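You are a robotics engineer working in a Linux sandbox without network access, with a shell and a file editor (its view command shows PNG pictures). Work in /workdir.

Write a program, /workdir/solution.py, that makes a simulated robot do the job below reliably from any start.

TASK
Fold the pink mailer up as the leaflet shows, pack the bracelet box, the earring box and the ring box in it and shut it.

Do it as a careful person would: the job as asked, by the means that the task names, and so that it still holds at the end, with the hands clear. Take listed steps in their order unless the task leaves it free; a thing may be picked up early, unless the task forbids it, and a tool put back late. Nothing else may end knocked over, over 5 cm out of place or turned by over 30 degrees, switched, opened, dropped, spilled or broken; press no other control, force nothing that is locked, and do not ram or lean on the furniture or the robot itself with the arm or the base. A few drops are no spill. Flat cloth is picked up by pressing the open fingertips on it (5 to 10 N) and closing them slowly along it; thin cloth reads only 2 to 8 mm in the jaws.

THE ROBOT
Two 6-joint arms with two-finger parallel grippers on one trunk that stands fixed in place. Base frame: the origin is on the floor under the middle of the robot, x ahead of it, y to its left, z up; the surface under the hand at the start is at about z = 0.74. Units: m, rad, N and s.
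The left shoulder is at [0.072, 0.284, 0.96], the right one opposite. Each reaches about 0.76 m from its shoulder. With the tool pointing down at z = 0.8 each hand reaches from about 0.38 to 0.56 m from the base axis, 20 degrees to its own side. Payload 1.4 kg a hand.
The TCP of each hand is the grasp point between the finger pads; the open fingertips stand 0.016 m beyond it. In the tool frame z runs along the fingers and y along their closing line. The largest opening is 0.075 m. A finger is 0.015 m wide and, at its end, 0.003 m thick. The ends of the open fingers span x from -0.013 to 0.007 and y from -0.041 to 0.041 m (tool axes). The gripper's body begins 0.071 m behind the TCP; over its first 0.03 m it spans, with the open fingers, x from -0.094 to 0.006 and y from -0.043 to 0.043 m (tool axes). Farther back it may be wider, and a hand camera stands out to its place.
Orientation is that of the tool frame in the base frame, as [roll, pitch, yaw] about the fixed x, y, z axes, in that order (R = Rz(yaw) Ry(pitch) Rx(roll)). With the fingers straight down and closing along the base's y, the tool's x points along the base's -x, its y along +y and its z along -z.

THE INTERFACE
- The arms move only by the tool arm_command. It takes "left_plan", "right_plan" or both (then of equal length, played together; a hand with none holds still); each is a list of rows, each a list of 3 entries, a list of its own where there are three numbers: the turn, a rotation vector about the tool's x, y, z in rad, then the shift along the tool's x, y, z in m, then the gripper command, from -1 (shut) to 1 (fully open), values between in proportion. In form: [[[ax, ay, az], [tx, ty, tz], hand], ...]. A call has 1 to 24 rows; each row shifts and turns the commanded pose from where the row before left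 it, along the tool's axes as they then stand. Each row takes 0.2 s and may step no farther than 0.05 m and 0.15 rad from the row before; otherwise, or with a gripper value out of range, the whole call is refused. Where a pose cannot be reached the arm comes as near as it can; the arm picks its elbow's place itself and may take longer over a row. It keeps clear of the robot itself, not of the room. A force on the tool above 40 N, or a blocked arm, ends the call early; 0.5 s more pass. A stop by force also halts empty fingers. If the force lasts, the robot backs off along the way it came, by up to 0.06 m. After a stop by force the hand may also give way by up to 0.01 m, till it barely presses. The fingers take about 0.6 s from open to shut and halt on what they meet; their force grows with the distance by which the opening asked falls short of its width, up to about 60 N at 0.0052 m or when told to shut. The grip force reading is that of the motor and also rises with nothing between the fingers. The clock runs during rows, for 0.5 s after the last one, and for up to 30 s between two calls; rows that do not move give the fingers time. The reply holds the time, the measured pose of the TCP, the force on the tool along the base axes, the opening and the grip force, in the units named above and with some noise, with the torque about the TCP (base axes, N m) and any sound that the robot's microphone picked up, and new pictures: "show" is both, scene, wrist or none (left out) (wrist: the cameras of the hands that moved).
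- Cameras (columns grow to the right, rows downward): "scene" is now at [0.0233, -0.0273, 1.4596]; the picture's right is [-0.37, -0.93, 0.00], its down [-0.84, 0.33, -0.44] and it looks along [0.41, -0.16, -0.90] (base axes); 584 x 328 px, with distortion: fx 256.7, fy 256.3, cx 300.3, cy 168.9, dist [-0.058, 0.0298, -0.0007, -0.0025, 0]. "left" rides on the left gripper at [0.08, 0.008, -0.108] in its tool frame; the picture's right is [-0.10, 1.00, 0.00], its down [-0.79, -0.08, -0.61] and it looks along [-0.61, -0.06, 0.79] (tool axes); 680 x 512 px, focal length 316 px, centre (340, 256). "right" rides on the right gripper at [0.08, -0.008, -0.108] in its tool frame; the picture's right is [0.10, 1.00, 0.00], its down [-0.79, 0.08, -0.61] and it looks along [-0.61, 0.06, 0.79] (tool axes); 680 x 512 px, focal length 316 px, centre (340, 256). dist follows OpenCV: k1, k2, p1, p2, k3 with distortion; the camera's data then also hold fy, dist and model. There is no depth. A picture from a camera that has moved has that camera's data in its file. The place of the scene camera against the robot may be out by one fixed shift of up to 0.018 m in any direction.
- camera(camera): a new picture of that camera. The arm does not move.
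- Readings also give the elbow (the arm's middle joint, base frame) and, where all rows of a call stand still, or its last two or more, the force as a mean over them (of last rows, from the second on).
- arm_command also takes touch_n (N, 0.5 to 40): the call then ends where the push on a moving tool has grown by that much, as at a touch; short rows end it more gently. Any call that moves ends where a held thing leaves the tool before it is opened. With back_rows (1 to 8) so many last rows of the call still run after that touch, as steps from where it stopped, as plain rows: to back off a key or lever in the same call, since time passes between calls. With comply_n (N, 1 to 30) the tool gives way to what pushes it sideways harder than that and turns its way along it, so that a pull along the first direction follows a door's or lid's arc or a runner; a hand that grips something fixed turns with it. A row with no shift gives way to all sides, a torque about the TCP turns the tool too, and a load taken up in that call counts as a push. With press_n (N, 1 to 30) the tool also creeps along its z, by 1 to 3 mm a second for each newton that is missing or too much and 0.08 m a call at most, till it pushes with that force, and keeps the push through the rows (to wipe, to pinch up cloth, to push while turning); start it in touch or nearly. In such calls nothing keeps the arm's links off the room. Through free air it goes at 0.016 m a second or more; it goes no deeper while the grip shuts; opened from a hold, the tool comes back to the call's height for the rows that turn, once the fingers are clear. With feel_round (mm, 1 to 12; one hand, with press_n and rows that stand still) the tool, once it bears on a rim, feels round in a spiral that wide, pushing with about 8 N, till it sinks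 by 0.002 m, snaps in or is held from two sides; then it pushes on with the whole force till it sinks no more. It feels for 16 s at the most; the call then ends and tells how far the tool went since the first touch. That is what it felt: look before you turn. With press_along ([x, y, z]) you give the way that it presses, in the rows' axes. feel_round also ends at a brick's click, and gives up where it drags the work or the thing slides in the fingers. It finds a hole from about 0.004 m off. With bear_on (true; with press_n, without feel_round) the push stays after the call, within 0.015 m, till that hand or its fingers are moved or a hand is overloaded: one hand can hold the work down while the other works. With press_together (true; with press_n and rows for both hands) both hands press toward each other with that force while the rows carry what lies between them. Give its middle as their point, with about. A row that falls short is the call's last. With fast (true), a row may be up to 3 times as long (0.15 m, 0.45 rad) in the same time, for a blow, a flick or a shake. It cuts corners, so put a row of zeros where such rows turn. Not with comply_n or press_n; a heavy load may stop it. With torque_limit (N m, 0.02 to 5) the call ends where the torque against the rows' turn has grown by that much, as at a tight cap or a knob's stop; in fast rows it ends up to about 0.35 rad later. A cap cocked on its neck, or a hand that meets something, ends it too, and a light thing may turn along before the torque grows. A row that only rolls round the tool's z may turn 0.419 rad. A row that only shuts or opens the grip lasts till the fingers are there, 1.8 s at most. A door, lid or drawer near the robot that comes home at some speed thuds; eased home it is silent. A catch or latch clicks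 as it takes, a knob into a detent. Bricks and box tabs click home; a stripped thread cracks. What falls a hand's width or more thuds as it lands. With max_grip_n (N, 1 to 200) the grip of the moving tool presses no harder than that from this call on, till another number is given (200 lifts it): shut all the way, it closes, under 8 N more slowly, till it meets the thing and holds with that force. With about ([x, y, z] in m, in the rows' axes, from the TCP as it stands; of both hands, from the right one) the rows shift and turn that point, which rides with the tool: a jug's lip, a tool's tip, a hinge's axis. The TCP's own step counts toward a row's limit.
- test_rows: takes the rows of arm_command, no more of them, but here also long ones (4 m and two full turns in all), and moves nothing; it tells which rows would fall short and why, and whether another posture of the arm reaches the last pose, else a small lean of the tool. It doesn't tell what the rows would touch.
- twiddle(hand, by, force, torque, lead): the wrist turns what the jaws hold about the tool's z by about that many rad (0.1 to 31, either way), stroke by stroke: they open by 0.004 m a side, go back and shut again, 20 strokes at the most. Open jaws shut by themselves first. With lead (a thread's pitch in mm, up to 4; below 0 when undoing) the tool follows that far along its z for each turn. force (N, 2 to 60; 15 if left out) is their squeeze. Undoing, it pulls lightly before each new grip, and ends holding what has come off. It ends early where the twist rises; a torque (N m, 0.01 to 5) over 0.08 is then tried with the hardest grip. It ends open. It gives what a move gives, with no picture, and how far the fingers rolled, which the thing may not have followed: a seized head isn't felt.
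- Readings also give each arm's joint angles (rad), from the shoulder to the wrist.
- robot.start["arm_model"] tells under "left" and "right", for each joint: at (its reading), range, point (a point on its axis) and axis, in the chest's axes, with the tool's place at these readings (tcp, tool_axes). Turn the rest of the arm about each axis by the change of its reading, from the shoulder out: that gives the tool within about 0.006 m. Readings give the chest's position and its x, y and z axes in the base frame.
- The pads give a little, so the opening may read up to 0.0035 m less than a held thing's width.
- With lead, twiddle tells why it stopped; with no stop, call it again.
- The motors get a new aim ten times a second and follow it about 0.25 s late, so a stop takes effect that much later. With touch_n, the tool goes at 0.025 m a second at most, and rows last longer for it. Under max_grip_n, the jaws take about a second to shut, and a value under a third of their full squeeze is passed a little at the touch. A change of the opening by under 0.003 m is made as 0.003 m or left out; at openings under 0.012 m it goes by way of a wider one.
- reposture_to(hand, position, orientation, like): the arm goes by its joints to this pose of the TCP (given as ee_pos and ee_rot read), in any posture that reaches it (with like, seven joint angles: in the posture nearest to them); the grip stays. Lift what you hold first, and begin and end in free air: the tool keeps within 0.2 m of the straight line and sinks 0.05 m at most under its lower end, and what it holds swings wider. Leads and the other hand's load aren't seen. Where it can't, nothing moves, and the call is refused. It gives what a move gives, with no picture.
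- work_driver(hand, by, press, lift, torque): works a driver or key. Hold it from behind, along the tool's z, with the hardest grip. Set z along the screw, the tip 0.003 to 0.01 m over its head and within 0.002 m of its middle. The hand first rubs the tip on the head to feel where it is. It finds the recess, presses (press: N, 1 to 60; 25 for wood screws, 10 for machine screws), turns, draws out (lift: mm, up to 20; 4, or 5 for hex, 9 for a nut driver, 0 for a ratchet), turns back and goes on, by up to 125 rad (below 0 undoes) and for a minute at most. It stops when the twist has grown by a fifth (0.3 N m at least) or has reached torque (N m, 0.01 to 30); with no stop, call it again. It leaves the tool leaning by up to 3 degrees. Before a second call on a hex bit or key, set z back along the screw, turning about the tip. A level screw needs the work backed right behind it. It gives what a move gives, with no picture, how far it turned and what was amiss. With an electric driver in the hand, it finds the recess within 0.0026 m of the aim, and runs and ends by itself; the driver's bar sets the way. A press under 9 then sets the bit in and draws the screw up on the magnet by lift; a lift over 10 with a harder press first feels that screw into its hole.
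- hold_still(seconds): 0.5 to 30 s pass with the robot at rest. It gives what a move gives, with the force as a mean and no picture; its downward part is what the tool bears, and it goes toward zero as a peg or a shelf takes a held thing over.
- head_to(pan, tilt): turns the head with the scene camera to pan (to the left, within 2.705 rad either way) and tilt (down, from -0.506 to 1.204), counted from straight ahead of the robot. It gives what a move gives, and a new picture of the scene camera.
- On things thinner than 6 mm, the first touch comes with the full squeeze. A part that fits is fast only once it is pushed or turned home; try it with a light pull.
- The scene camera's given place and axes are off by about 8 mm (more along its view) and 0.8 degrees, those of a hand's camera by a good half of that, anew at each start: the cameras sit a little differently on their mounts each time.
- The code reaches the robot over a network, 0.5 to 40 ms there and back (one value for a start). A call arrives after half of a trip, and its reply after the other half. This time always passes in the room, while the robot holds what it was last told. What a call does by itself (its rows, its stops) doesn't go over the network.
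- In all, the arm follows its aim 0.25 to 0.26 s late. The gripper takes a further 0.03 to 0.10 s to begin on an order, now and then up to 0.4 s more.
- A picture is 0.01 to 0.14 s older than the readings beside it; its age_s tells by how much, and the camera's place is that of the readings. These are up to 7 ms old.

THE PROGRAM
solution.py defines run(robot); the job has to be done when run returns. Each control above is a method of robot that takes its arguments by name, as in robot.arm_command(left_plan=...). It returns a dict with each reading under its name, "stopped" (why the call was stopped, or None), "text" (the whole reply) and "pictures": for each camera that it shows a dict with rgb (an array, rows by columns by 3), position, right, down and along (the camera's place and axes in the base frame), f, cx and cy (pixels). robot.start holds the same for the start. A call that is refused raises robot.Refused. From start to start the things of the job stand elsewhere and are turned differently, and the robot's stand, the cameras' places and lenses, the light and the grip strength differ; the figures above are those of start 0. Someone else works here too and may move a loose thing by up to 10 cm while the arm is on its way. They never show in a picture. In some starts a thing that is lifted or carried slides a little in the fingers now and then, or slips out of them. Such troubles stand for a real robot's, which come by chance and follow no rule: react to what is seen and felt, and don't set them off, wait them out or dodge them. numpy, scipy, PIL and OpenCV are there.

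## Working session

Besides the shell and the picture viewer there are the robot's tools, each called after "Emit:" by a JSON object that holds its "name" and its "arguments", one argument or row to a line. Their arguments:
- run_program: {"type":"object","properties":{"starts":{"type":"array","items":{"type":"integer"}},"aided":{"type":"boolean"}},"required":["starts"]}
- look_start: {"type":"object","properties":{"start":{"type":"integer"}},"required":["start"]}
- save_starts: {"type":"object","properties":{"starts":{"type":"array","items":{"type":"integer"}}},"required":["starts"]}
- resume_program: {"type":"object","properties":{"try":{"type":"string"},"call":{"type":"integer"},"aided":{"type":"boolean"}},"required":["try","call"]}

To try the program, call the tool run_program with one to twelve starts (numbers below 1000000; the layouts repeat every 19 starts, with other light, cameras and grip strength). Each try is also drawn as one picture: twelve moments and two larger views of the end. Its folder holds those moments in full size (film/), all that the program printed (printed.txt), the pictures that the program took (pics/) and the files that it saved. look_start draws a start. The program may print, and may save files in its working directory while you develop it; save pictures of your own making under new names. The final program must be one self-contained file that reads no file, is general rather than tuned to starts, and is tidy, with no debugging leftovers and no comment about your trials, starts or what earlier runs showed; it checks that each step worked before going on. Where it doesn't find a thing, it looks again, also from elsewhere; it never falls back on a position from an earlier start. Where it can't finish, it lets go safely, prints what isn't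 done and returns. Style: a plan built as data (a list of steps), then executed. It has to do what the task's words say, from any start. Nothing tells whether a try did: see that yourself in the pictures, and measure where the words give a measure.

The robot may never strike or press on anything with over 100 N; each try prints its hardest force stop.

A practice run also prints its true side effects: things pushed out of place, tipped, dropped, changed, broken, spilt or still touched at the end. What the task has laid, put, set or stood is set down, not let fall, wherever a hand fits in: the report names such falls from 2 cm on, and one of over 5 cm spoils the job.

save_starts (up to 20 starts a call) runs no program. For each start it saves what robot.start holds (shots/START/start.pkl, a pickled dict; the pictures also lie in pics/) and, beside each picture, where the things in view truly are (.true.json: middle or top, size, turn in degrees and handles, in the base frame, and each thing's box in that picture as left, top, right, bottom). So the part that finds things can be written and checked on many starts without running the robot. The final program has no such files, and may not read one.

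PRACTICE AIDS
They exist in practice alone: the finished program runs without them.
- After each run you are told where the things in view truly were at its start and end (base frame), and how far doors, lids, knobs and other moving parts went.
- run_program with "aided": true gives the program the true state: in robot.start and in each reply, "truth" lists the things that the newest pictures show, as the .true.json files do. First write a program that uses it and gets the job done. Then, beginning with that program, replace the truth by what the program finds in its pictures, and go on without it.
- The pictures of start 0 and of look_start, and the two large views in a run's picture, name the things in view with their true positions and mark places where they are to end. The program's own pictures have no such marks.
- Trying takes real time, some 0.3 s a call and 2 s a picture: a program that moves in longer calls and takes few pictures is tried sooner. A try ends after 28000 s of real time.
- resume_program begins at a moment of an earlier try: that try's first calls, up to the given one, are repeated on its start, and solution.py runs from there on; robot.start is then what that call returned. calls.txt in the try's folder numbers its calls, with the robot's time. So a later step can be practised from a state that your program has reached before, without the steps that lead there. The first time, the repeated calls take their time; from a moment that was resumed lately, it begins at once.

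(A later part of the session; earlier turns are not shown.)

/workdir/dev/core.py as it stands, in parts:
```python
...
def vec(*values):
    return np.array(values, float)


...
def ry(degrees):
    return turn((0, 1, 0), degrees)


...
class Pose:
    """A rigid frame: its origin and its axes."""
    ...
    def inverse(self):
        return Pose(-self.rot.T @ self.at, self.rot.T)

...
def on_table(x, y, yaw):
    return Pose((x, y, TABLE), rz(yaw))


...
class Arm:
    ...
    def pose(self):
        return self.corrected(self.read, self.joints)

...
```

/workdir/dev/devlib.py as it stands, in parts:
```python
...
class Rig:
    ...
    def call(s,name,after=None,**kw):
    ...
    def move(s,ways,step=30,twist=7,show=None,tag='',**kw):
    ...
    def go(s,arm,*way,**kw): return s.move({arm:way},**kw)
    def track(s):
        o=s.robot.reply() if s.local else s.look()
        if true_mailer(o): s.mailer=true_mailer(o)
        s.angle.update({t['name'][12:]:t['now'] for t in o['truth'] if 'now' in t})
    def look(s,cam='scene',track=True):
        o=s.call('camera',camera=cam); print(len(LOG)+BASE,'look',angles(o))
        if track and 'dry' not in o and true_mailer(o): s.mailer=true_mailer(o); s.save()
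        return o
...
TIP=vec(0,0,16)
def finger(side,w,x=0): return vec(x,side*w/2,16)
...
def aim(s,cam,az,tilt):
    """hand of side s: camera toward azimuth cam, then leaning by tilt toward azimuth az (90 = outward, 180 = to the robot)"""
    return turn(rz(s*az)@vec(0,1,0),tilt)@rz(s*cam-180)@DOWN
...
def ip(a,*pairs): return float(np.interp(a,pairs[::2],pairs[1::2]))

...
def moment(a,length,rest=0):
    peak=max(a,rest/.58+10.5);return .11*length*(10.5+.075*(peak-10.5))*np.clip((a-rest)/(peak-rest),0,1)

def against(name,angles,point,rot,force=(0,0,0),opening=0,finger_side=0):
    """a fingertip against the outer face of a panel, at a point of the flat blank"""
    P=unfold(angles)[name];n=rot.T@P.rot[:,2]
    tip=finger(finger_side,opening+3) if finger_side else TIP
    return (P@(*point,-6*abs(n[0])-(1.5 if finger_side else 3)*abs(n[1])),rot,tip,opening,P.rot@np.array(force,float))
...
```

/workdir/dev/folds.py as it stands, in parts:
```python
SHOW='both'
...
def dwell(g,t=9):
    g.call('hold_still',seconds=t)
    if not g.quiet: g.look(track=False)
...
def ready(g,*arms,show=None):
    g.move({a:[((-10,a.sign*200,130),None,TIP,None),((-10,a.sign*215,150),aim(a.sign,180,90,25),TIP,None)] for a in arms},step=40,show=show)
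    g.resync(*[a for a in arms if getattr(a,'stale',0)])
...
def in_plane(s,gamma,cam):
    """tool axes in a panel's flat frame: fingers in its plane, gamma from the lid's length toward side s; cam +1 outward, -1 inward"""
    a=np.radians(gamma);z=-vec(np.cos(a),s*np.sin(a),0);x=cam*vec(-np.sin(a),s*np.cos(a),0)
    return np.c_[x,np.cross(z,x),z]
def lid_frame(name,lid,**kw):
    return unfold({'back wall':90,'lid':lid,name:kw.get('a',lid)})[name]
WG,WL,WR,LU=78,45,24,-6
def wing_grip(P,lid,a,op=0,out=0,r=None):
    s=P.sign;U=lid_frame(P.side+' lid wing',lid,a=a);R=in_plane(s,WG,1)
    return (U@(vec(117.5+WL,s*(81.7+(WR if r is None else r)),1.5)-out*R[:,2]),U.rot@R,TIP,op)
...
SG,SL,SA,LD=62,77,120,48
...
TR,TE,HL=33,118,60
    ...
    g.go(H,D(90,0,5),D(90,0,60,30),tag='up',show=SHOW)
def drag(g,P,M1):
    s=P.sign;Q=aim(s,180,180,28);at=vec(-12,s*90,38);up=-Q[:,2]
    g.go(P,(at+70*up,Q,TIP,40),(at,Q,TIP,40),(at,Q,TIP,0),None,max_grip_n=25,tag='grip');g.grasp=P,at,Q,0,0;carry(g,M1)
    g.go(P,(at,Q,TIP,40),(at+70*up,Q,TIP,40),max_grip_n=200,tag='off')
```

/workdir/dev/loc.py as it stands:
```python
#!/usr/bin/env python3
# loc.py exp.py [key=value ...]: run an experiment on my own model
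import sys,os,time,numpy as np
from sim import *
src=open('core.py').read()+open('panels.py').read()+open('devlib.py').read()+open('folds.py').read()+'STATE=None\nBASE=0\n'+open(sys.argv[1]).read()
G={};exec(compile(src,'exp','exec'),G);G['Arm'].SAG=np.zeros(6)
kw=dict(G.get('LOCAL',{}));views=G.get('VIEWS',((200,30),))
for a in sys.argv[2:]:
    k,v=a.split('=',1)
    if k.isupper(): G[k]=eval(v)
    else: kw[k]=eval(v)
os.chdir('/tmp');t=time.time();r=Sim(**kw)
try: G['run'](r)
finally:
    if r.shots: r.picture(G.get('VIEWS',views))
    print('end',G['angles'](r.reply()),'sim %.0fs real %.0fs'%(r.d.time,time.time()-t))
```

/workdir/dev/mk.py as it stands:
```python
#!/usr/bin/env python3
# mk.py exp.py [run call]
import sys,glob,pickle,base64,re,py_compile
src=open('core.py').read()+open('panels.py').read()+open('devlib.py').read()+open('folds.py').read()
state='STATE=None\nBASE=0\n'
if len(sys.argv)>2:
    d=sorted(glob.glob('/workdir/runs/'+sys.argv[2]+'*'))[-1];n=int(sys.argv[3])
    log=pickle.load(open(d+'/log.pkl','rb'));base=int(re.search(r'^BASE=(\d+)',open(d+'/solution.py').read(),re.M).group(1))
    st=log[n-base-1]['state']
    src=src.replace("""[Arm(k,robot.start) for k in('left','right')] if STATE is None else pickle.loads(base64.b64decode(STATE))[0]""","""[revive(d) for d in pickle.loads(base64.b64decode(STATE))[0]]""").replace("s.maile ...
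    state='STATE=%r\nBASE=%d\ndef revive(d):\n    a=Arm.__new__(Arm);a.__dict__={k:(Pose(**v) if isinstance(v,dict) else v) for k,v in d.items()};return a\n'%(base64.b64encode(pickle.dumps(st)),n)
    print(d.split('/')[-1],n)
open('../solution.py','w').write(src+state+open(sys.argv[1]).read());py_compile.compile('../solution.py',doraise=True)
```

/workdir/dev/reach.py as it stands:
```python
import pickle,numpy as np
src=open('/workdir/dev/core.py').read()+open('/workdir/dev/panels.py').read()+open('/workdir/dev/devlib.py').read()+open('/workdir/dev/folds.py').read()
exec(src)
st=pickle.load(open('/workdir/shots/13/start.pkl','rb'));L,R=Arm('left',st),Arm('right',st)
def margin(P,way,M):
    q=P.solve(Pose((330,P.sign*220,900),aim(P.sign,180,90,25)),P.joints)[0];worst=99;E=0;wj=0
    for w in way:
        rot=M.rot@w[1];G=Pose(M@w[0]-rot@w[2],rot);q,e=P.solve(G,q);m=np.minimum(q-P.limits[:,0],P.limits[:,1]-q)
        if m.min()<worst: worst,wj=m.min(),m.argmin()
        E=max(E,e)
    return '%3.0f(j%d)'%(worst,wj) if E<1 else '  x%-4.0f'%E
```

View /tmp/a.png

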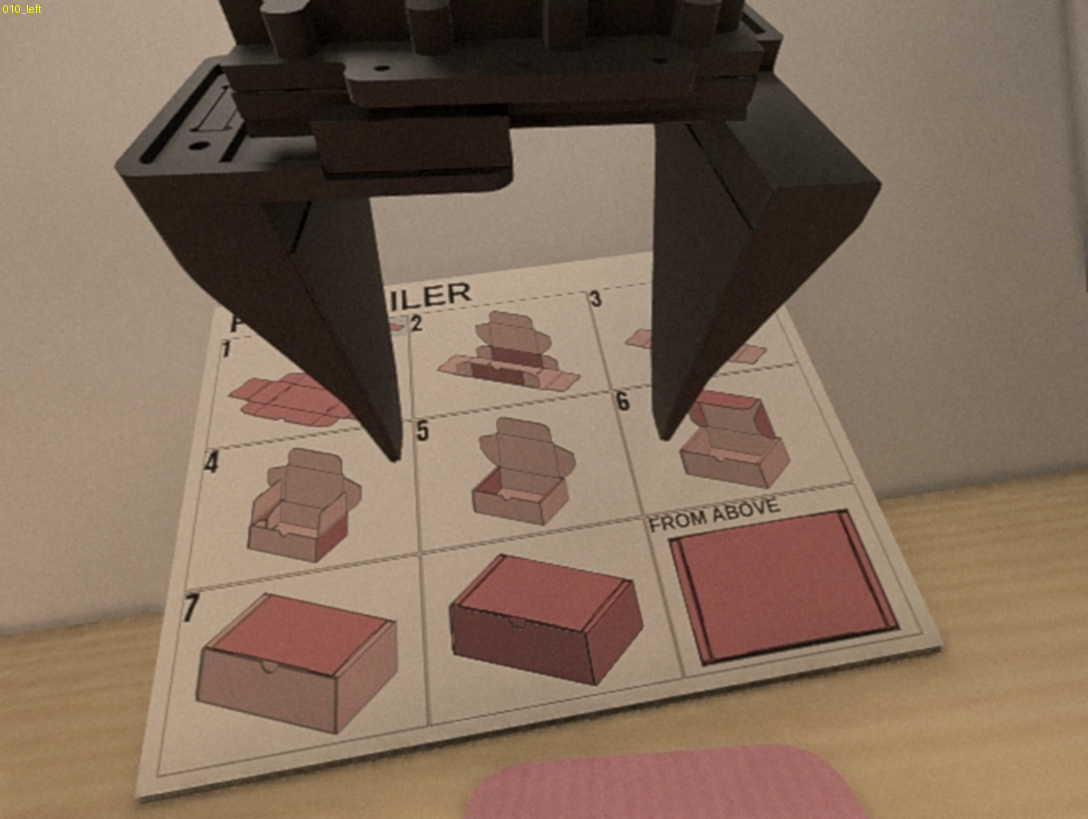

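```bash
cd /workdir/dev; cp folds.py folds_old5.py; python3 - <<'E'
s=open('folds.py').read()
a=s.index('WG,WL,WR,LU');b=s.index('def drag')
s=s[:a]+'''LU=-6
def braced(w,at,force):
    p,R,tp,op=w[:4];return (at,R,tp+R.T@(at-p),op,force)
def flat_grip(P,lid,a=0,op=0,out=0):
    s=P.sign;U=lid_frame(P.side+' lid wing',lid,a=a);R=in_plane(s,72,1)
    return (U@(vec(117.5+55,s*(81.7-14),1.5)-out*R[:,2]),U.rot@R,TIP,op)
def lid_hold(g,H):
    l0=g.angle.get('lid',-16);a0=g.angle.get(H.side+' lid wing',0)
    g.go(H,flat_grip(H,l0,a0,50,110),flat_grip(H,l0,0,50),flat_grip(H,l0),None,flat_grip(H,LU),tag='hold',max_grip_n=200,show=SHOW)
    g.holding=H,flat_grip(H,LU)
def both(g,P,ways,**kw):
    H,w=g.holding;return g.move({P:ways,H:[x and braced(w,x[0],-np.array(x[4] if len(x)>4 else (0,0,0),float)) for x in ways]},**kw)
def held_error(g,P,w):
    H,h=g.holding;return Pose(h[0]-h[1]@h[2],h[1])@(H.pose.inverse()@(P.pose@w[2]))-w[0]
SG,SL,WI,WT=62,68,30,157
def wing_push(P,lid,a,R,w=0,f=1,off=0,a0=0):
    s=P.sign;W=lid_frame(P.side+' lid wing',lid,a=a);side=int(np.sign(R[2,1]))*bool(w);r=ip(a,0,37,120,34)
    p=W@(117.5+SL,s*(81.7+r),-1-3*np.sin(np.radians(np.clip(a,0,180)))-4*(a<30))
    return (p+off,lid_frame('lid',LU).rot@R,finger(side,w),w,W.rot[:,2]*f*moment(a,100,a0)/r)
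def wing_crease(g,P):
    s=P.sign;R=in_plane(s,SG,-1);U=lid_frame('lid',LU);side=-int(np.sign(R[2,1]));a0=g.angle.get(P.side+' lid wing',0)
    def staple(w,out=0,F=0): return (U@(117.5+SL,s*(81.7-WI+out),-max(0,w-16)/3),U.rot@R,finger(side,w),w,(0,-s*F,0))
    T=lambda a,*k,**kw:wing_push(P,LU,a,R,*k,a0=a0,**kw)
    g.go(P,T(0,0,0,(32,s*90,20)),T(0,0,0,(32,s*5,0)),tag='at',show=SHOW)
    both(g,P,[T(a,ip(a,20,0,80,56)) for a in np.linspace(-10,125,12)],step=10,tag='fold',show=SHOW)
    both(g,P,[staple(38,3,5),staple(26,0,5),None],step=4,tag='staple',max_grip_n=200,show=SHOW)
    e=held_error(g,P,staple(26));w=3.4+(WI-s*e[1])*np.tan(np.radians(180-WT));print('   e',e,w)
    both(g,P,[staple(w,0,3.5),None],tag='staple',show=SHOW);dwell(g)
    both(g,P,[staple(34,0,2),staple(44,30),staple(44,85)],tag='off',show=SHOW)
TB,TG,TI=125,40,28
def tuck_grip(P,lid,w=0,out=0,F=0):
    U=lid_frame('lid',lid);R=in_plane(P.sign,TG,1)
    return (U@(vec(227.4-TI,P.sign*-2,max(w/2.5,3))-out*R[:,2]),U.rot@R,TIP,w,U.rot@(-F,0,0))
def tuck_take(g,P):
    s=P.sign
    def T(b,w=0,f=1,off=0):
        U=lid_frame('lid',LU);lean=ip(b,0,12,100,0);R=ry(-lean)@U.rot@in_plane(s,ip(b,0,45,100,TG),1);side=int(np.sign((U.rot.T@R)[2,1]));W=lid_frame('tuck flap',LU,a=b)
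        r=ip(b,0,40,TB,35);p=W@(227.4+r,s*ip(b,0,5,100,-2),-1-3*np.sin(np.radians(np.clip(b,0,180)))-3*(b<30))
        return (p+off,R,finger(side,w),w,W.rot[:,2]*f*moment(b,154)/r)
    g.go(P,((40,s*190,190),aim(s,180,90,40),TIP,0),T(0,0,0,(35,s*130,30)),T(0,0,0,(35,s*20,0)),tag='at',show=SHOW)
    both(g,P,[T(b,ip(b,20,0,80,58)) for b in np.linspace(-12,TB,12)],step=10,tag='fold',show=SHOW)
    both(g,P,[tuck_grip(P,LU,40,F=4),tuck_grip(P,LU,20,F=3),tuck_grip(P,LU,0),None,None],step=4,tag='staple',max_grip_n=TF,show=SHOW)
    H=g.holding[0];g.holding=P,tuck_grip(P,LU)
    g.go(H,flat_grip(H,LU,0,30),flat_grip(H,LU,0,30,95),tag='let',show=SHOW)
TF,WP,LE,LT=40,102,38,72
def lid_close(g,P):
    """P holds the last wing in while the hand on the tuck flap lowers the lid"""
    s=P.sign;H=g.holding[0];R=in_plane(s,60,1);T=lambda a,*k,lid=LU,**kw:wing_push(P,lid,a,R,*k,**kw)
    g.go(P,T(0,0,0,(32,s*50,0)),T(0,0,0,(32,s*5,0)),tag='at',show=SHOW)
    both(g,P,[T(a) for a in np.linspace(-10,WP,10)],step=10,tag='fold',show=SHOW)
    ls=np.linspace(LU,LE,8)[1:];W=[T(WP,lid=l) for l in ls]
    g.move({P:W,H:[braced(tuck_grip(H,l),w[0],-w[4]-(0,0,2)) for l,w in zip(ls,W)]},step=10,tag='enter',show=SHOW)
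    def D(lid,F=4,up=0,out=0):
        p,R,_,_,n=against('lid',{'back wall':90,'lid':lid},(117.5+68,s*35),aim(s,150,85,35),(0,0,F))
        return (p+(0,s*out,up),R,TIP,0,n)
    g.move({P:[T(WP,0,0,(0,s*20,0),lid=LE),T(WP,0,0,(0,s*50,20),lid=LE)],H:[tuck_grip(H,LE)]},tag='leave',show=SHOW)
    g.go(H,*[tuck_grip(H,l)[:4]+((0,0,-3),) for l in np.linspace(LE,LT,6)[1:]],step=10,tag='down',show=SHOW)
    g.go(P,D(LT,0,55,70),D(LT,0,20),D(LT,0),D(LT),step=20,tag='top',show=SHOW)
    g.go(H,tuck_grip(H,LT,12),tuck_grip(H,LT,20,20),tuck_grip(H,LT,20,90),step=15,max_grip_n=200,tag='off',show=SHOW)
    g.go(P,D(80),D(86),D(90,7),None,step=6,tag='shut',show=SHOW)
    g.go(P,D(90,13),None,step=6,tag='press',show=SHOW);dwell(g)
    g.go(P,D(90,0,5),D(90,0,60,30),tag='up',show=SHOW)
'''+s[b:]
open('folds.py','w').write(s)
E
cat > e38.py <<'E'
LOCAL=dict(mailer=(380,0,0),muf=.4,gsm=4e-7,latched=('right','left'),rest={'right lid wing':14,'back wall':88,'lid':-15,'front wall':88,**{s+k:v for s in('left','right') for k,v in {' inner wall':95,' outer wall':89,' wall top':84,' front ear':90,' back ear':90}.items()}});VIEWS=((180,5),(270,5))
def run(robot):
    global SHOW
    g=Rig(robot);L,R=g.arms;g.angle={'lid':-16};SHOW='scene'
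    g.track()
    if g.local: ready(g,L,R)
    g.angle['right lid wing']=14
    lid_hold(g,L);wing_crease(g,R);tuck_take(g,R);lid_close(g,L);ready(g,L,R,show='both');g.track();dwell(g)
E
cat > f4 <<'E'
#!/bin/bash
sed -E 's/[LR][pm][012]~(lid|[lr]lw):[0-9]* *//g; s/bw~[lr]wt:[0-9]* *//g' | ./f3 ${1:-260}
E
chmod +x f4; ./loc.py e38.py | ./f4
```

```text
1 l(-8,216,150) e(2,1,0) F(2,0,1) w75 r(-8,-216,150) e(2,-1,0) F(2,0,1) w75 Rw=14 lid=-15 M380,0,740 -0 t0 
2 hold l(64,68,118) e(2,1,1) F(5,2,-1) w3 Rw=14 lid=-4 M380,2,741 0 t1 
3 at r(102,-123,128) e(0,1,-1) F(5,-2,-1) Rw=14 lid=-4 M380,2,741 0 t1 
4 fold r(33,-65,134) e(0,1,1) F(-5,-4,1) w56 l(31,-69,136) e(-2,-2,2) F(7,4,-1) w3 Rw=126 lid=-4 M376,-2,742 -0 t1 
5 staple r(64,-50,130) e(-4,2,1) F(-3,-5,1) w26 l(67,-54,131) e(-1,-3,1) F(2,4,-1) w3 Rw=147 lid=-3 M377,-1,741 -0 t1 
 e [-3.3 4.7 -0.3] 18.136396229240408
6 staple r(63,-49,131) e(-3,2,1) F(-5,-2,1) w18 l(64,-55,131) e(-2,-3,2) F(2,2,-1) w3 Rw=157 lid=-4 M376,-1,741 -0 t1 
8 look Rw=157 lid=-4 M377,-1,741 -0 t1
9 off r(75,-138,130) e(0,-1,1) F(-4,2,2) w44 l(75,-137,128) e(1,-1,0) F(2,-1,-1) w3 Rw=96 lid=-3 M379,2,740 0 t0 
11 at r(111,-24,211) e(-2,1,0) F(-4,-1,-1) Rw=96 lid=-3 M378,2,740 0 t0 
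12 fold r(41,-4,157) e(6,-6,-2) F(-4,-1,8) w58 l(33,2,161) e(-2,0,2) F(6,1,-8) w3 Rw=96 lid=-4 tuck=135 M375,3,741 0 t1 Rp0~tf:9 Rp1~tf:4
13 staple r(61,-2,141) e(-3,-4,-3) F(-5,-2,-1) w11 l(64,2,147) e(0,0,3) F(1,1,0) w3 Rw=96 lid=-3 tuck=167 M378,3,741 -0 t1 Lm1~tf:62 Rp0~tf:40
14 let l(66,159,147) e(0,1,1) F(-5,-3,1) w30 Rw=96 lid=-3 tuck=173 M381,3,742 -0 t2 Lm0~tf:7 Rp0~tf:40
15 at l(102,123,129) e(0,-1,0) F(5,1,0) Rw=96 lid=-3 tuck=173 M382,3,742 -0 t2 Rp0~tf:40
16 fold l(31,82,132) e(2,2,-1) F(4,7,-1) r(28,79,134) e(-1,-1,0) F(0,-6,0) w7 Lw=105 Rw=96 lid=-2 tuck=173 M383,1,742 3 t1 Rp0~tf:41 
17 enter l(-13,79,96) e(0,0,2) F(-1,6,2) r(-12,77,91) e(1,-3,-3) F(5,-3,1) w7 Lw=106 Rw=96 lid=38 tuck=173 M382,1,740 1 t0 Rp0~tf:40 
18 leave l(-14,130,113) e(-1,0,-2) F(1,-1,-2) r(5,1,125) e(0,-1,-1) F(2,1,-1) w7 Lw=87 Rw=96 lid=37 tuck=173 M383,3,741 1 t1 Rp0~tf:40 liw~llw:2
 IK miss right 29 [ 57.7 44.5 153.6 -88. 105.8 -74.3] 4
end Lw=87 Rw=96 lid=37 tuck=173 M383,3,741 1 t1 sim 51s real 14sTraceback (most recent call last):
  File "/workdir/dev/./loc.py", line 13, in <module>
    try: G['run'](r)
         ~~~~~~~~^^^
  File "exp", line 759, in run
  File "exp", line 740, in lid_close
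  File "exp", line 434, in go
  File "exp", line 402, in move
  File "exp", line 396, in poses
AssertionError
```

```bash
cd /workdir/dev; cat > r1.py <<'E'
exec(open('reach.py').read())
for TG in (40,50,55,60,65):
  for x,y,yaw in((380,0,0),(420,0,0),(380,40,0),(420,40,0),(380,0,15),(420,0,15)):
    M=on_table(x,y,yaw)
    print(TG,(x,y,yaw),*[margin(R,[tuck_grip(R,k) for k in np.linspace(-6,l,8)][:][-1 if l<0 else 0:],M) for l in(-6,40,55,65,72)],margin(R,[tuck_grip(R,k) for k in np.linspace(-6,72,8)]+[tuck_grip(R,72,20,70)],M))
E
python3 r1.py; python3 -c "
exec(open('reach.py').read());print(R.limits)"
```

```text
40 (380, 0, 0)  39(j3)  37(j2)  25(j2)  10(j3)   x32     x109 
40 (420, 0, 0)  30(j3)  30(j3)  30(j3)  14(j3)   x8      x81  
40 (380, 40, 0)  39(j3)  39(j3)  33(j2)  17(j3)   2(j3)   x43  
40 (420, 40, 0)  29(j3)  29(j3)  29(j3)  20(j3)   5(j3)   x29  
40 (380, 0, 15)  19(j3)  19(j3)  19(j3)   7(j3)   x64     x155 
40 (420, 0, 15)   x3      x404    x415    x423    x429    x431 
50 (380, 0, 0)  42(j4)  32(j2)  22(j2)   0(j3)   x84     x186 
50 (420, 0, 0)  41(j4)  40(j2)  27(j3)   6(j3)   x44     x151 
50 (380, 40, 0)  44(j4)  39(j2)  26(j3)   6(j3)   x36     x134 
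50 (420, 40, 0)  43(j4)  43(j4)  30(j3)  11(j3)   x8      x92  
50 (380, 0, 15)  27(j3)  27(j3)  23(j2)   3(j3)   x78     x156 
50 (420, 0, 15)  12(j3)  12(j3)  12(j3)  11(j3)   x25     x77  
55 (380, 0, 0)  37(j4)  30(j2)  18(j3)   x22     x106    x211 
55 (420, 0, 0)  36(j4)  36(j4)  23(j3)   3(j3)   x57     x169 
55 (380, 40, 0)  40(j4)  36(j2)  21(j3)   2(j3)   x57     x176 
55 (420, 40, 0)  38(j4)  38(j4)  26(j3)   8(j3)   x23     x115 
55 (380, 0, 15)  31(j3)  31(j3)  24(j2)   2(j3)   x76     x137 
55 (420, 0, 15)  17(j3)  17(j3)  17(j3)  11(j3)   x23     x54  
60 (380, 0, 0)  33(j4)  29(j2)  13(j3)   x41     x123    x224 
60 (420, 0, 0)  32(j4)  32(j4)  19(j3)   0(j3)   x67     x170 
60 (380, 40, 0)  35(j4)  35(j2)  16(j3)   x9      x74     x198 
60 (420, 40, 0)  34(j4)  34(j4)  22(j3)   5(j3)   x35     x129 
60 (380, 0, 15)  28(j4)  28(j4)  25(j3)   2(j3)   x70     x98  
60 (420, 0, 15)  21(j3)  21(j3)  21(j3)  11(j3)   x17     x28  
65 (380, 0, 0)  29(j4)  29(j4)   8(j3)   x56     x133    x224 
65 (420, 0, 0)  28(j4)  28(j4)  15(j3)   x10     x73     x158 
65 (380, 40, 0)  32(j4)  32(j4)  11(j3)   x26     x89     x210 
65 (420, 40, 0)  30(j4)  30(j4)  18(j3)   2(j3)   x44     x131 
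65 (380, 0, 15)  23(j4)  23(j4)  23(j4)   2(j3)   x61     x61  
65 (420, 0, 15)  23(j4)  23(j4)  23(j4)  11(j3)   x10     x10  
[[-148.  173.]
 [ -88.  118.]
 [   2.  175.]
 [ -88.   88.]
 [   2.  178.]
 [-118.  118.]]
```

```bash
cd /workdir/dev; python3 - <<'E'
s=open('folds.py').read()
a=s.index("    g.go(H,*[tuck_grip(H,l)[:4]");b=s.index("    g.go(P,D(80),D(86)")
s=s[:a]+'''    g.go(H,*[tuck_grip(H,l)[:4]+((0,0,-3),) for l in np.linspace(LE,LD,3)[1:]],step=10,tag='down',show=SHOW)
    g.go(P,D(LD,0,55,70),D(LD,0,20),D(LD,0),D(LD,3),step=20,tag='top',show=SHOW)
    Q=tuck_grip(H,LD)[1];side=int(np.sign((lid_frame('lid',LD).rot.T@Q)[2,1]))
    def N(lid,b,w=42,out=0):
        return (lid_frame('tuck flap',lid,a=b)@(227.4+TR,H.sign*-2,-2)-out*Q[:,2],Q,finger(side,w),w)
    g.go(H,N(LD,165,12),N(LD,145,24),N(LD,TE),step=6,max_grip_n=200,tag='open',show=SHOW)
    for ls in((56,62),(67,LT)):
        g.move({H:[N(l,ip(l,62,TE,LT,TE-10)) for l in ls],P:[D(l-1) for l in ls]},step=6,tag='enter',show=SHOW)
    g.go(H,N(LT,TE-10,42,20),(N(LT,TE-10,42,40)[0]+(0,-s*60,20),*N(LT,0)[1:]),step=15,tag='off',show=SHOW)
'''+s[b:]
s=s.replace("TF,WP,LE,LT=40,102,38,72","TF,WP,LE,LD,LT,TR,TE=40,102,38,50,73,25,120")
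open('folds.py','w').write(s)
E
./loc.py e38.py | ./f4 | tail -n +14
```

```text
15 at l(102,123,129) e(0,-1,0) F(5,1,0) Rw=96 lid=-3 tuck=173 M382,3,742 -0 t2 Rp0~tf:40
16 fold l(31,82,132) e(2,2,-1) F(4,7,-1) r(28,79,134) e(-1,-1,0) F(0,-6,0) w7 Lw=105 Rw=96 lid=-2 tuck=173 M383,1,742 3 t1 Rp0~tf:41 
17 enter l(-13,79,96) e(0,0,2) F(-1,6,2) r(-12,77,91) e(1,-3,-3) F(5,-3,1) w7 Lw=106 Rw=96 lid=38 tuck=173 M382,1,740 1 t0 Rp0~tf:40 
18 leave l(-14,130,113) e(-1,0,-2) F(1,-1,-2) r(5,1,125) e(0,-1,-1) F(2,1,-1) w7 Lw=87 Rw=96 lid=37 tuck=173 M383,3,741 1 t1 Rp0~tf:40 liw~llw:2
19 down r(-6,1,114) e(1,-1,0) F(1,-1,6) w6 Lw=88 Rw=96 lid=49 tuck=173 M384,3,742 0 t1 Rp0~tf:40 liw~llw:3
20 top l(7,35,111) e(-1,0,0) F(1,0,3) Lw=88 Rw=96 lid=50 tuck=173 M384,2,741 -0 t1 Rp0~tf:39 liw~llw:2
21 open r(-38,3,106) e(-3,1,-3) F(2,2,-4) w42 Lw=88 Rw=96 lid=48 tuck=119 M381,2,740 2 t0 Rp0~tf:7 liw~llw:2 
22 enter r(-45,3,88) e(-2,1,-1) F(-1,-1,4) w42 l(0,35,101) e(0,0,0) F(6,-1,3) Lw=88 Rw=96 lid=59 tuck=117 M381,3,740 2 t0 Rp0~tf:2 liw~llw:2 
23 enter r(-51,3,70) e(0,1,0) F(0,-1,4) w42 l(-5,35,89) e(1,0,1) F(4,0,4) Lw=88 Rw=96 lid=70 tuck=111 M381,3,740 2 t0 Rp0~tf:2 liw~llw:2 
24 off r(-74,-83,109) e(0,1,0) F(2,5,-6) w42 Lw=88 Rw=96 lid=70 tuck=106 M381,3,740 2 t0 Rp0~tf:0 liw~llw:1 
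25 shut l(-10,37,65) e(1,2,-2) F(0,0,6) Lw=88 Rw=96 lid=90 tuck=106 M381,3,740 2 t0 liw~llw:2 
26 press l(-12,39,61) e(0,4,-6) F(1,-1,9) Lw=88 Rw=96 lid=93 tuck=106 M381,3,740 2 t0 base~tf:3 liw~llw:2 
28 look Lw=88 Rw=96 lid=94 tuck=108 M381,3,740 2 t0
29 up l(-11,65,126) e(0,0,-1) F(0,-1,-1) Lw=88 Rw=96 lid=70 tuck=106 M381,3,740 2 t0 base~tf:3 liw~llw:2 
30 l(-11,214,148) e(-1,-1,-2) F(1,-1,-2) r(-10,-214,150) e(0,1,0) F(-4,1,0) w42 Lw=88 Rw=96 lid=68 tuck=106 M381,3,740 2 t0 liw~llw:1 
32 look Lw=88 Rw=96 lid=67 tuck=106 M381,3,740 2 t0
end Lw=88 Rw=96 lid=67 tuck=106 M381,3,740 2 t0 sim 88s real 24s
```

View /tmp/a.png

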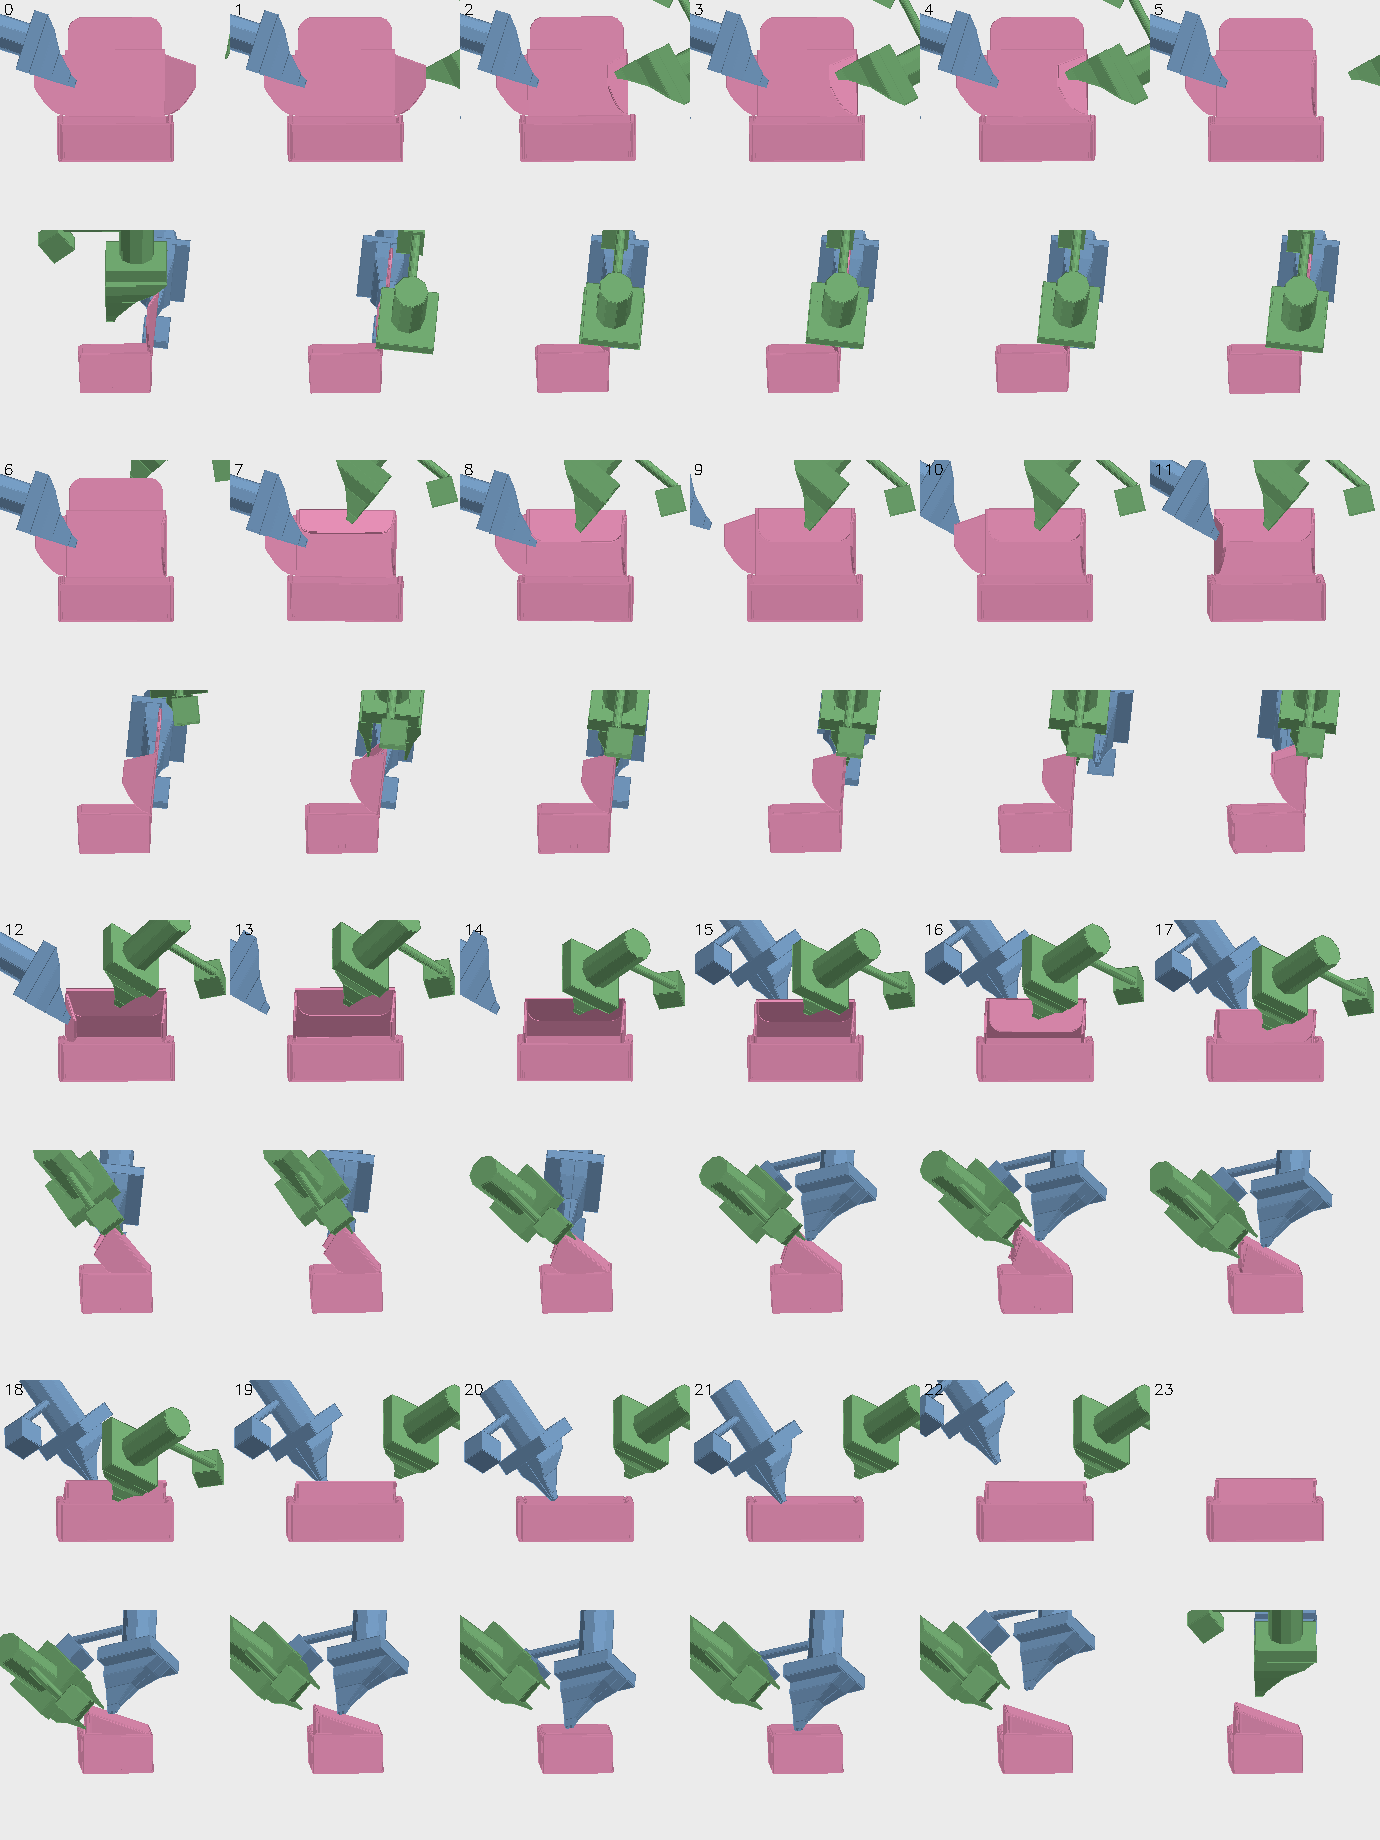

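```bash
cd /workdir/dev; sed -i 's/vec(117.5+55,s\*(81.7-14),1.5)/vec(117.5+38,s*(81.7-18),1.5)/' folds.py; ./loc.py e38.py | ./f4 | sed -n '2,14p'; ./mk.py e38.py 062 304
```

```text
2 hold l(62,64,101) e(2,1,0) F(5,1,-1) w3 Rw=14 lid=-4 M379,-2,740 0 t0 Lbody~llw:1 
3 at r(102,-123,128) e(0,1,-1) F(5,-2,-1) Rw=14 lid=-4 M379,-2,740 0 t0 
4 fold r(36,-68,134) e(3,-2,1) F(-5,-5,1) w56 l(29,-68,136) e(-4,-1,2) F(6,6,-1) w3 Rw=133 lid=-4 M374,-5,741 -0 t1 
5 staple r(64,-49,131) e(-5,3,1) F(-3,-4,1) w26 l(67,-54,130) e(-1,-2,1) F(2,3,-2) w3 Rw=150 lid=-3 M376,-5,740 -0 t0 Lbody~llw:1 
 e [-3.2 4.9 0.4] 18.231758398481574
6 staple r(63,-49,131) e(-3,3,1) F(-5,-1,1) w18 l(63,-55,131) e(-3,-3,1) F(2,2,-1) w3 Rw=159 lid=-3 M375,-6,741 -0 t0 Lbody~llw:1 
8 look Rw=159 lid=-4 M376,-6,741 -0 t0
9 off r(75,-138,130) e(0,-1,1) F(-4,2,2) w44 l(75,-137,129) e(1,-1,0) F(2,-1,-1) w3 Rw=97 lid=-3 M378,-3,740 0 t0 Lbody~llw:1 
11 at r(111,-24,211) e(-2,1,0) F(-4,-1,-1) Rw=97 lid=-3 M378,-3,740 0 t0 
12 fold r(40,-4,156) e(5,-6,-3) F(-4,-1,8) w58 l(34,2,162) e(-2,0,3) F(6,1,-8) w3 Rw=96 lid=-4 tuck=135 M375,-3,741 -0 t1 Rp0~tf:9 Rp1~tf:4 rlw~tf:2
13 staple r(61,-2,141) e(-2,-4,-3) F(-5,-2,-1) w7 l(63,1,148) e(-1,-1,3) F(1,1,0) w3 Rw=96 lid=-3 tuck=173 M377,-2,741 -1 t1 Rp0~tf:40
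14 let l(64,155,130) e(0,1,1) F(-4,-3,1) w30 Rw=96 lid=-3 tuck=173 M379,-1,742 -0 t2 Lbody~llw:1 Rp0~tf:40
15 at l(102,122,129) e(0,-1,0) F(5,1,0) Rw=96 lid=-3 tuck=173 M379,-1,742 -0 t1 Rp0~tf:40
062_start13 304
```

Emit:
{"name": "resume_program", "arguments": {
  "try": "062_start13",
  "call": 304,
  "aided": true
}}

```text
start 13: the program ran to its end; ended at 703 s after 33 calls; force stops 0; side effects: order box lid is still touched; order box flap is still touched; picture: runs/064_start13/film.png
truly, at the start (base frame, m): pink mailer middle [0.421, 0.005, 0.741], turned -97.0 degrees; bracelet box middle [0.419, -0.299, 0.749], turned 132.0 degrees; pink mailer inside top [0.425, 0.005, 0.743], turned -97.0 degrees; earring box middle [0.318, -0.262, 0.749], turned -94.0 degrees; ring box middle [0.395, 0.36, 0.75], turned -80.0 degrees; pink mailer left front ear middle [0.35, 0.129, 0.741], turned to -0.0 degrees (shut 90.0, open 0.0); pink mailer right wall top middle [0.403, -0.152, 0.741], turned to 0.0 degrees (shut 90.0, open 0.0); pink mailer right inner wall middle [0.399, -0.185, 0.741], turned to 0.0 degrees (shut 90.0, open 0.0); pink mailer right outer wall middle [0.407, -0.118, 0.741], turned to -0.0 degrees (shut 90.0, open 0.0); pink mailer right front ear middle [0.323, -0.099, 0.741], turned to -0.0 degrees (shut 90.0, open 0.0); pink mailer front wall middle [0.335, 0.015, 0.741], turned to 0.0 degrees (shut 90.0, open 0.0); pink mailer left outer wall middle [0.436, 0.128, 0.741], turned to -0.0 degrees (shut 90.0, open 0.0); pink mailer left wall top middle [0.44, 0.162, 0.741], turned to 0.0 degrees (shut 90.0, open 0.0); pink mailer right back ear middle [0.493, -0.119, 0.741], turned to 0.0 degrees (shut 90.0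, open 0.0); pink mailer left inner wall middle [0.444, 0.195, 0.741], turned to 0.0 degrees (shut 90.0, open 0.0); pink mailer left back ear middle [0.52, 0.109, 0.741], turned to 0.0 degrees (shut 90.0, open 0.0)
truly, at the end (base frame, m): pink mailer middle [0.317, -0.133, 0.841], turned -163.0 degrees; bracelet box middle [0.429, -0.314, 0.749], turned 138.0 degrees; pink mailer inside top [0.317, -0.137, 0.839], turned -163.0 degrees; earring box middle [0.315, -0.318, 0.749], turned -118.0 degrees; ring box middle [0.395, 0.36, 0.75], turned -80.0 degrees; pink mailer tuck flap middle [0.392, -0.226, 0.916], turned to 133.7 degrees (shut 90.0, open 0.0); pink mailer lid middle [0.372, -0.232, 0.88], turned to 18.4 degrees (shut 90.0, open 0.0); pink mailer right lid wing middle [0.305, -0.232, 0.932], turned to 91.6 degrees (shut 90.0, open 0.0); pink mailer left lid wing middle [0.445, -0.19, 0.845], turned to 71.5 degrees (shut 90.0, open 0.0); pink mailer back wall middle [0.324, -0.194, 0.822], turned to 90.6 degrees (shut 90.0, open 0.0); pink mailer right wall top middle [0.276, -0.194, 0.922], turned to 81.5 degrees (shut 90.0, open 0.0); pink mailer front wall middle [0.343, -0.11, 0.895], turned to 89.6 degrees (shut 90.0, open 0.0); pink mailer left wall top middle [0.425, -0.149, 0.83], turned to 80.0 degrees (shut 90.0, open 0.0); pink mailer right inner wall middle [0.263, -0.175, 0.903], turned to 97.7 degrees (shut 90.0, open 0.0); pink mailer right outer wall middle [0.257, -0.176, 0.906], turned to 89.6 degrees (shut 90.0, open 0.0); pink mailer left inner wall middle [0.405, -0.132, 0.815], turned to 99.2 degrees (shut 90.0, open 0.0)
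truly, parts that move: pink mailer left front ear turns from 90 (shut) to 0 (open) degrees: -0 at the start, -0 to -0 on the way, -0 at the end; pink mailer right wall top turns from 90 (shut) to 0 (open) degrees: 0 at the start, 0 to 83 on the way, 81.5 at the end; pink mailer right inner wall turns from 90 (shut) to 0 (open) degrees: 0 at the start, 0 to 97.7 on the way, 97.7 at the end; pink mailer right outer wall turns from 90 (shut) to 0 (open) degrees: -0 at the start, -0 to 89.7 on the way, 89.6 at the end; pink mailer right front ear turns from 90 (shut) to 0 (open) degrees: -0 at the start, -0 to -0 on the way, -0 at the end; pink mailer front wall turns from 90 (shut) to 0 (open) degrees: 0 at the start, 0 to 89.6 on the way, 89.6 at the end; pink mailer left outer wall turns from 90 (shut) to 0 (open) degrees: -0 at the start, -0 to 89.6 on the way, 89.6 at the end; pink mailer left wall top turns from 90 (shut) to 0 (open) degrees: 0 at the start, 0 to 80 on the way, 80 at the end
,0) F(-6,-3,1) w30 Lbe=90 Li=99 Lo=90 Lt=80 Rbe=90 Rt=82 Rw=92 b=91 lid=-12 tuck=172 M393,-2,750 -1 t7  
319 at l(102,124,128) e(0,1,-1) F(7,3,-2) w0 Lbe=90 Li=99 Lo=90 Lt=80 Rbe=90 Rt=82 Rw=92 b=91 lid=-12 tuck=172 M394,-1,750 -1 t7  
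320 fold l(24,74,136) e(-5,-6,2) F(-1,4,-2) w0 r(25,89,136) e(-4,9,3) F(3,-4,0) w8 Lbe=90 Li=99 Lo=90 Lt=80 Lw=117 Rbe=90 Rt=82 Rw=92 b=91 lid=-13 tuck=172 M400,8,752 2 t10  
321 enter l(-16,75,99) e(-4,-5,5) F(-3,5,1) w0 r(-11,86,100) e(2,6,6) F(7,0,1) w8 Lbe=90 Li=99 Lo=90 Lt=80 Lw=114 Rt=82 Rw=92 b=91 f=90 lid=29 tuck=172 M395,5,753 0 t12  
322 leave l(-13,130,112) e(0,0,-2) F(4,1,-2) w0 r(8,4,131) e(3,2,5) F(-2,0,0) w8 Lbe=90 Li=99 Lo=90 Lt=80 Lw=86 Rt=82 Rw=92 b=91 f=90 lid=29 tuck=172 M394,6,754 0 t12  
323 down r(-7,1,115) e(0,-1,1) F(0,-1,6) w8 Lbe=90 Li=99 Lo=90 Lt=80 Lw=88 Rt=82 Rw=92 b=91 f=90 lid=43 tuck=172 M386,1,750 -1 t9  
324 top l(4,35,109) e(-5,0,-2) F(6,0,2) w0 Lbe=90 Li=99 Lo=90 Lt=80 Lw=88 Rt=82 Rw=92 b=91 f=90 lid=46 tuck=172 M376,-2,746 0 t4  
325 open r(-37,2,107) e(-1,0,-2) F(2,2,-4) w42 Lbe=90 Li=99 Lo=90 Lt=80 Lw=86 Rt=82 Rw=92 b=91 f=90 lid=29 tuck=149 M356,2,745 6 t4  
326 enter r(-43,3,91) e(0,1,2) F(1,-1,4) w42 l(-7,38,94) e(-7,3,-6) F(5,-2,1) w0 Lbe=90 Li=99 Lo=90 Lt=80 Lw=87 Rt=82 Rw=92 b=91 f=90 lid=38 tuck=148 M345,3,741 11 t0  
327 enter r(-51,3,71) e(0,1,2) F(0,0,4) w42 l(-10,38,85) e(-4,3,-4) F(7,-1,6) w0 Lbe=90 Li=99 Lo=90 Lt=80 Lw=88 Rt=82 Rw=92 b=91 f=90 lid=48 tuck=139 M342,3,741 11 t0  
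328 off r(-75,-83,110) e(-1,0,1) F(2,5,-3) w42 Lbe=90 Li=99 Lo=90 Lt=80 Lw=82 Rt=82 Rw=92 b=91 f=90 lid=24 tuck=134 M347,-85,762 0 t22  
329 shut l(-17,44,58) e(-5,9,-9) F(1,0,2) w0 Lbe=90 Li=99 Lo=90 Lt=80 Lw=81 Rt=82 Rw=92 b=91 f=90 lid=24 tuck=134 M348,-86,762 0 t22  
330 press l(-21,53,47) e(-10,18,-20) F(0,1,2) w0 Lbe=90 Li=99 Lo=90 Lt=80 Lw=81 Rt=82 Rw=92 b=91 f=90 lid=24 tuck=134 M348,-86,762 0 t22  
332 look Lbe=90 Li=99 Lo=90 Lt=80 Lw=81 Rt=82 Rw=92 b=91 f=90 lid=24 tuck=134 M348,-86,762 0 t22
333 up l(-11,65,125) e(0,0,-2) F(-1,0,-3) w0 Lbe=90 Lo=90 Lt=80 Lw=81 Ri=98 Rt=82 Rw=92 b=91 f=90 lid=24 tuck=134 M348,-86,762 0 t22  
334  l(-10,214,150) e(0,-1,0) F(6,0,0) w0 r(-9,-215,150) e(1,0,0) F(-6,1,-1) w42 Li=99 Lt=80 Lw=72 Ri=98 Ro=90 Rt=82 Rw=92 b=91 f=90 lid=18 tuck=134 M316,-133,841 -73 t56  
335 look Li=99 Lt=80 Lw=72 Ri=98 Ro=90 Rt=82 Rw=92 b=91 f=90 lid=18 tuck=134 M316,-133,841 -73 t56
337 look Li=99 Lt=80 Lw=72 Ri=98 Ro=90 Rt=82 Rw=92 b=91 f=90 lid=18 tuck=134 M317,-133,841 -73 t55
```

```bash
cd /workdir/dev; cat ../runs/064*/printed.txt | ./f3 | sed 's/ \{1,\}/ /g' | head -18
```

```text
305 look Rw=14 lid=-17 M382,-1,741 0 t0
306 hold l(59,63,100) e(-1,-1,0) F(4,0,-2) w2 Rw=14 lid=-8 M381,-1,742 0 t0 
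307 at r(103,-124,128) e(1,0,-1) F(7,-3,-3) Rw=14 lid=-8 M380,-1,742 0 t0 
308 fold r(36,-62,137) e(3,4,4) F(1,-4,0) w57 l(17,-76,139) e(-16,-9,6) F(2,2,2) w2 Rw=155 lid=-9 M371,-10,744 -2 t2 
309 staple r(63,-44,132) e(-6,7,2) F(-3,-2,0) w26 l(61,-60,134) e(-7,-8,4) F(-1,-1,-1) w2 Rw=158 lid=-9 M378,-9,744 -1 t2 
 e [ 0.7 15.4 -1.7] 22.676202895293272
310 staple r(63,-45,134) e(-4,7,4) F(-3,0,1) w23 l(62,-58,134) e(-5,-6,4) F(-1,0,2) w2 Rw=159 lid=-9 M380,-8,744 -1 t2 
312 look Rw=159 lid=-9 M380,-7,744 -1 t2
313 off r(75,-137,132) e(1,0,3) F(0,-1,-2) w44 l(73,-137,131) e(-2,-1,2) F(-3,-1,1) w2 Rw=92 lid=-8 M381,-3,743 0 t1 
315 at r(111,-25,212) e(-2,0,1) F(-6,-2,-1) Rw=92 lid=-8 M380,-2,742 0 t1 
316 fold r(42,-8,150) e(7,-10,-9) F(-2,-1,5) w58 l(30,-2,170) e(-5,-4,11) F(-4,-1,-2) w2 Rw=92 lid=-11 tuck=152 M381,-6,747 -1 t4 
317 staple r(60,-4,140) e(-4,-6,-4) F(-5,-1,-3) w8 l(63,0,155) e(-1,-2,11) F(-1,-2,5) w2 Rw=92 lid=-11 tuck=172 M388,-7,750 -1 t5 
318 let l(64,155,129) e(0,1,0) F(-6,-3,1) w30 Rw=92 lid=-12 tuck=172 M393,-2,750 -1 t7 
319 at l(102,124,128) e(0,1,-1) F(7,3,-2) Rw=92 lid=-12 tuck=172 M394,-1,750 -1 t7 
320 fold l(24,74,136) e(-5,-6,2) F(-1,4,-2) r(25,89,136) e(-4,9,3) F(3,-4,0) w8 Lw=117 Rw=92 lid=-13 tuck=172 M400,8,752 2 t10 
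321 enter l(-16,75,99) e(-4,-5,5) F(-3,5,1) r(-11,86,100) e(2,6,6) F(7,0,1) w8 Lw=114 Rw=92 lid=29 tuck=172 M395,5,753 0 t12 
322 leave l(-13,130,112) e(0,0,-2) F(4,1,-2) r(8,4,131) e(3,2,5) F(-2,0,0) w8 Lw=86 Rw=92 lid=29 tuck=172 M394,6,754 0 t12 
323 down r(-7,1,115) e(0,-1,1) F(0,-1,6) w8 Lw=88 Rw=92 lid=43 tuck=172 M386,1,750 -1 t9 
```

```bash
cd /workdir; sed -n '304,338p' runs/064*/calls.txt | cut -c1-60 | paste - - - ; sed -n '310,325p' runs/063*/calls.txt | cut -c1-60 | paste - - -
```

```text
304 609.9 s camera	305 610.0 s camera	306 616.0 s arm_command
307 620.1 s arm_command	308 623.6 s arm_command	309 625.4 s arm_command
310 626.3 s arm_command	311 635.9 s hold_still	312 635.9 s camera
313 637.5 s arm_command	314 643.0 s arm_command	315 645.1 s arm_command
316 648.7 s arm_command	317 651.5 s arm_command	318 653.3 s arm_command
319 654.7 s arm_command	320 657.9 s arm_command	321 661.3 s arm_command
322 662.9 s arm_command	323 664.2 s arm_command	324 667.8 s arm_command
325 669.1 s arm_command	326 670.5 s arm_command	327 671.8 s arm_command
328 674.1 s arm_command	329 675.9 s arm_command	330 676.8 s arm_command
331 686.3 s hold_still	332 686.4 s camera	333 688.1 s arm_command
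334 693.0 s arm_command	335 693.0 s camera	336 702.6 s hold_still
337 702.6 s camera		
310 633.0 s hold_still	311 633.0 s camera	312 635.1 s arm_command
313 642.3 s arm_command	314 648.2 s arm_command	315 657.7 s hold_still
316 657.7 s camera	317 660.9 s arm_command	318 663.8 s arm_command
319 669.2 s arm_command	320 670.8 s arm_command	321 680.4 s hold_still
322 680.4 s camera	323 683.6 s arm_command	324 685.3 s arm_command
325 685.4 s camera		
```

```bash
cd /workdir/dev; cp folds.py folds_old6.py; cp folds_old5.py folds.py; cat > e39.py <<'E'
def run(robot):
    global SHOW
    g=Rig(robot);L,R=g.arms;SHOW='scene';P=R
    g.call('hold_still',seconds=30);g.look(track=False);g.call('hold_still',seconds=30);g.look(track=False)
    g.go(P,wing_grip(P,LU,90),wing_grip(P,LU,72),wing_grip(P,LU,72,40),wing_grip(P,LU,72,40,60),max_grip_n=200,tag='back',show=SHOW)
    g.call('hold_still',seconds=5);g.look(track=False)
E
./mk.py e39.py 063 314; cp folds_old6.py folds.py
```

```text
063_start13 314
```

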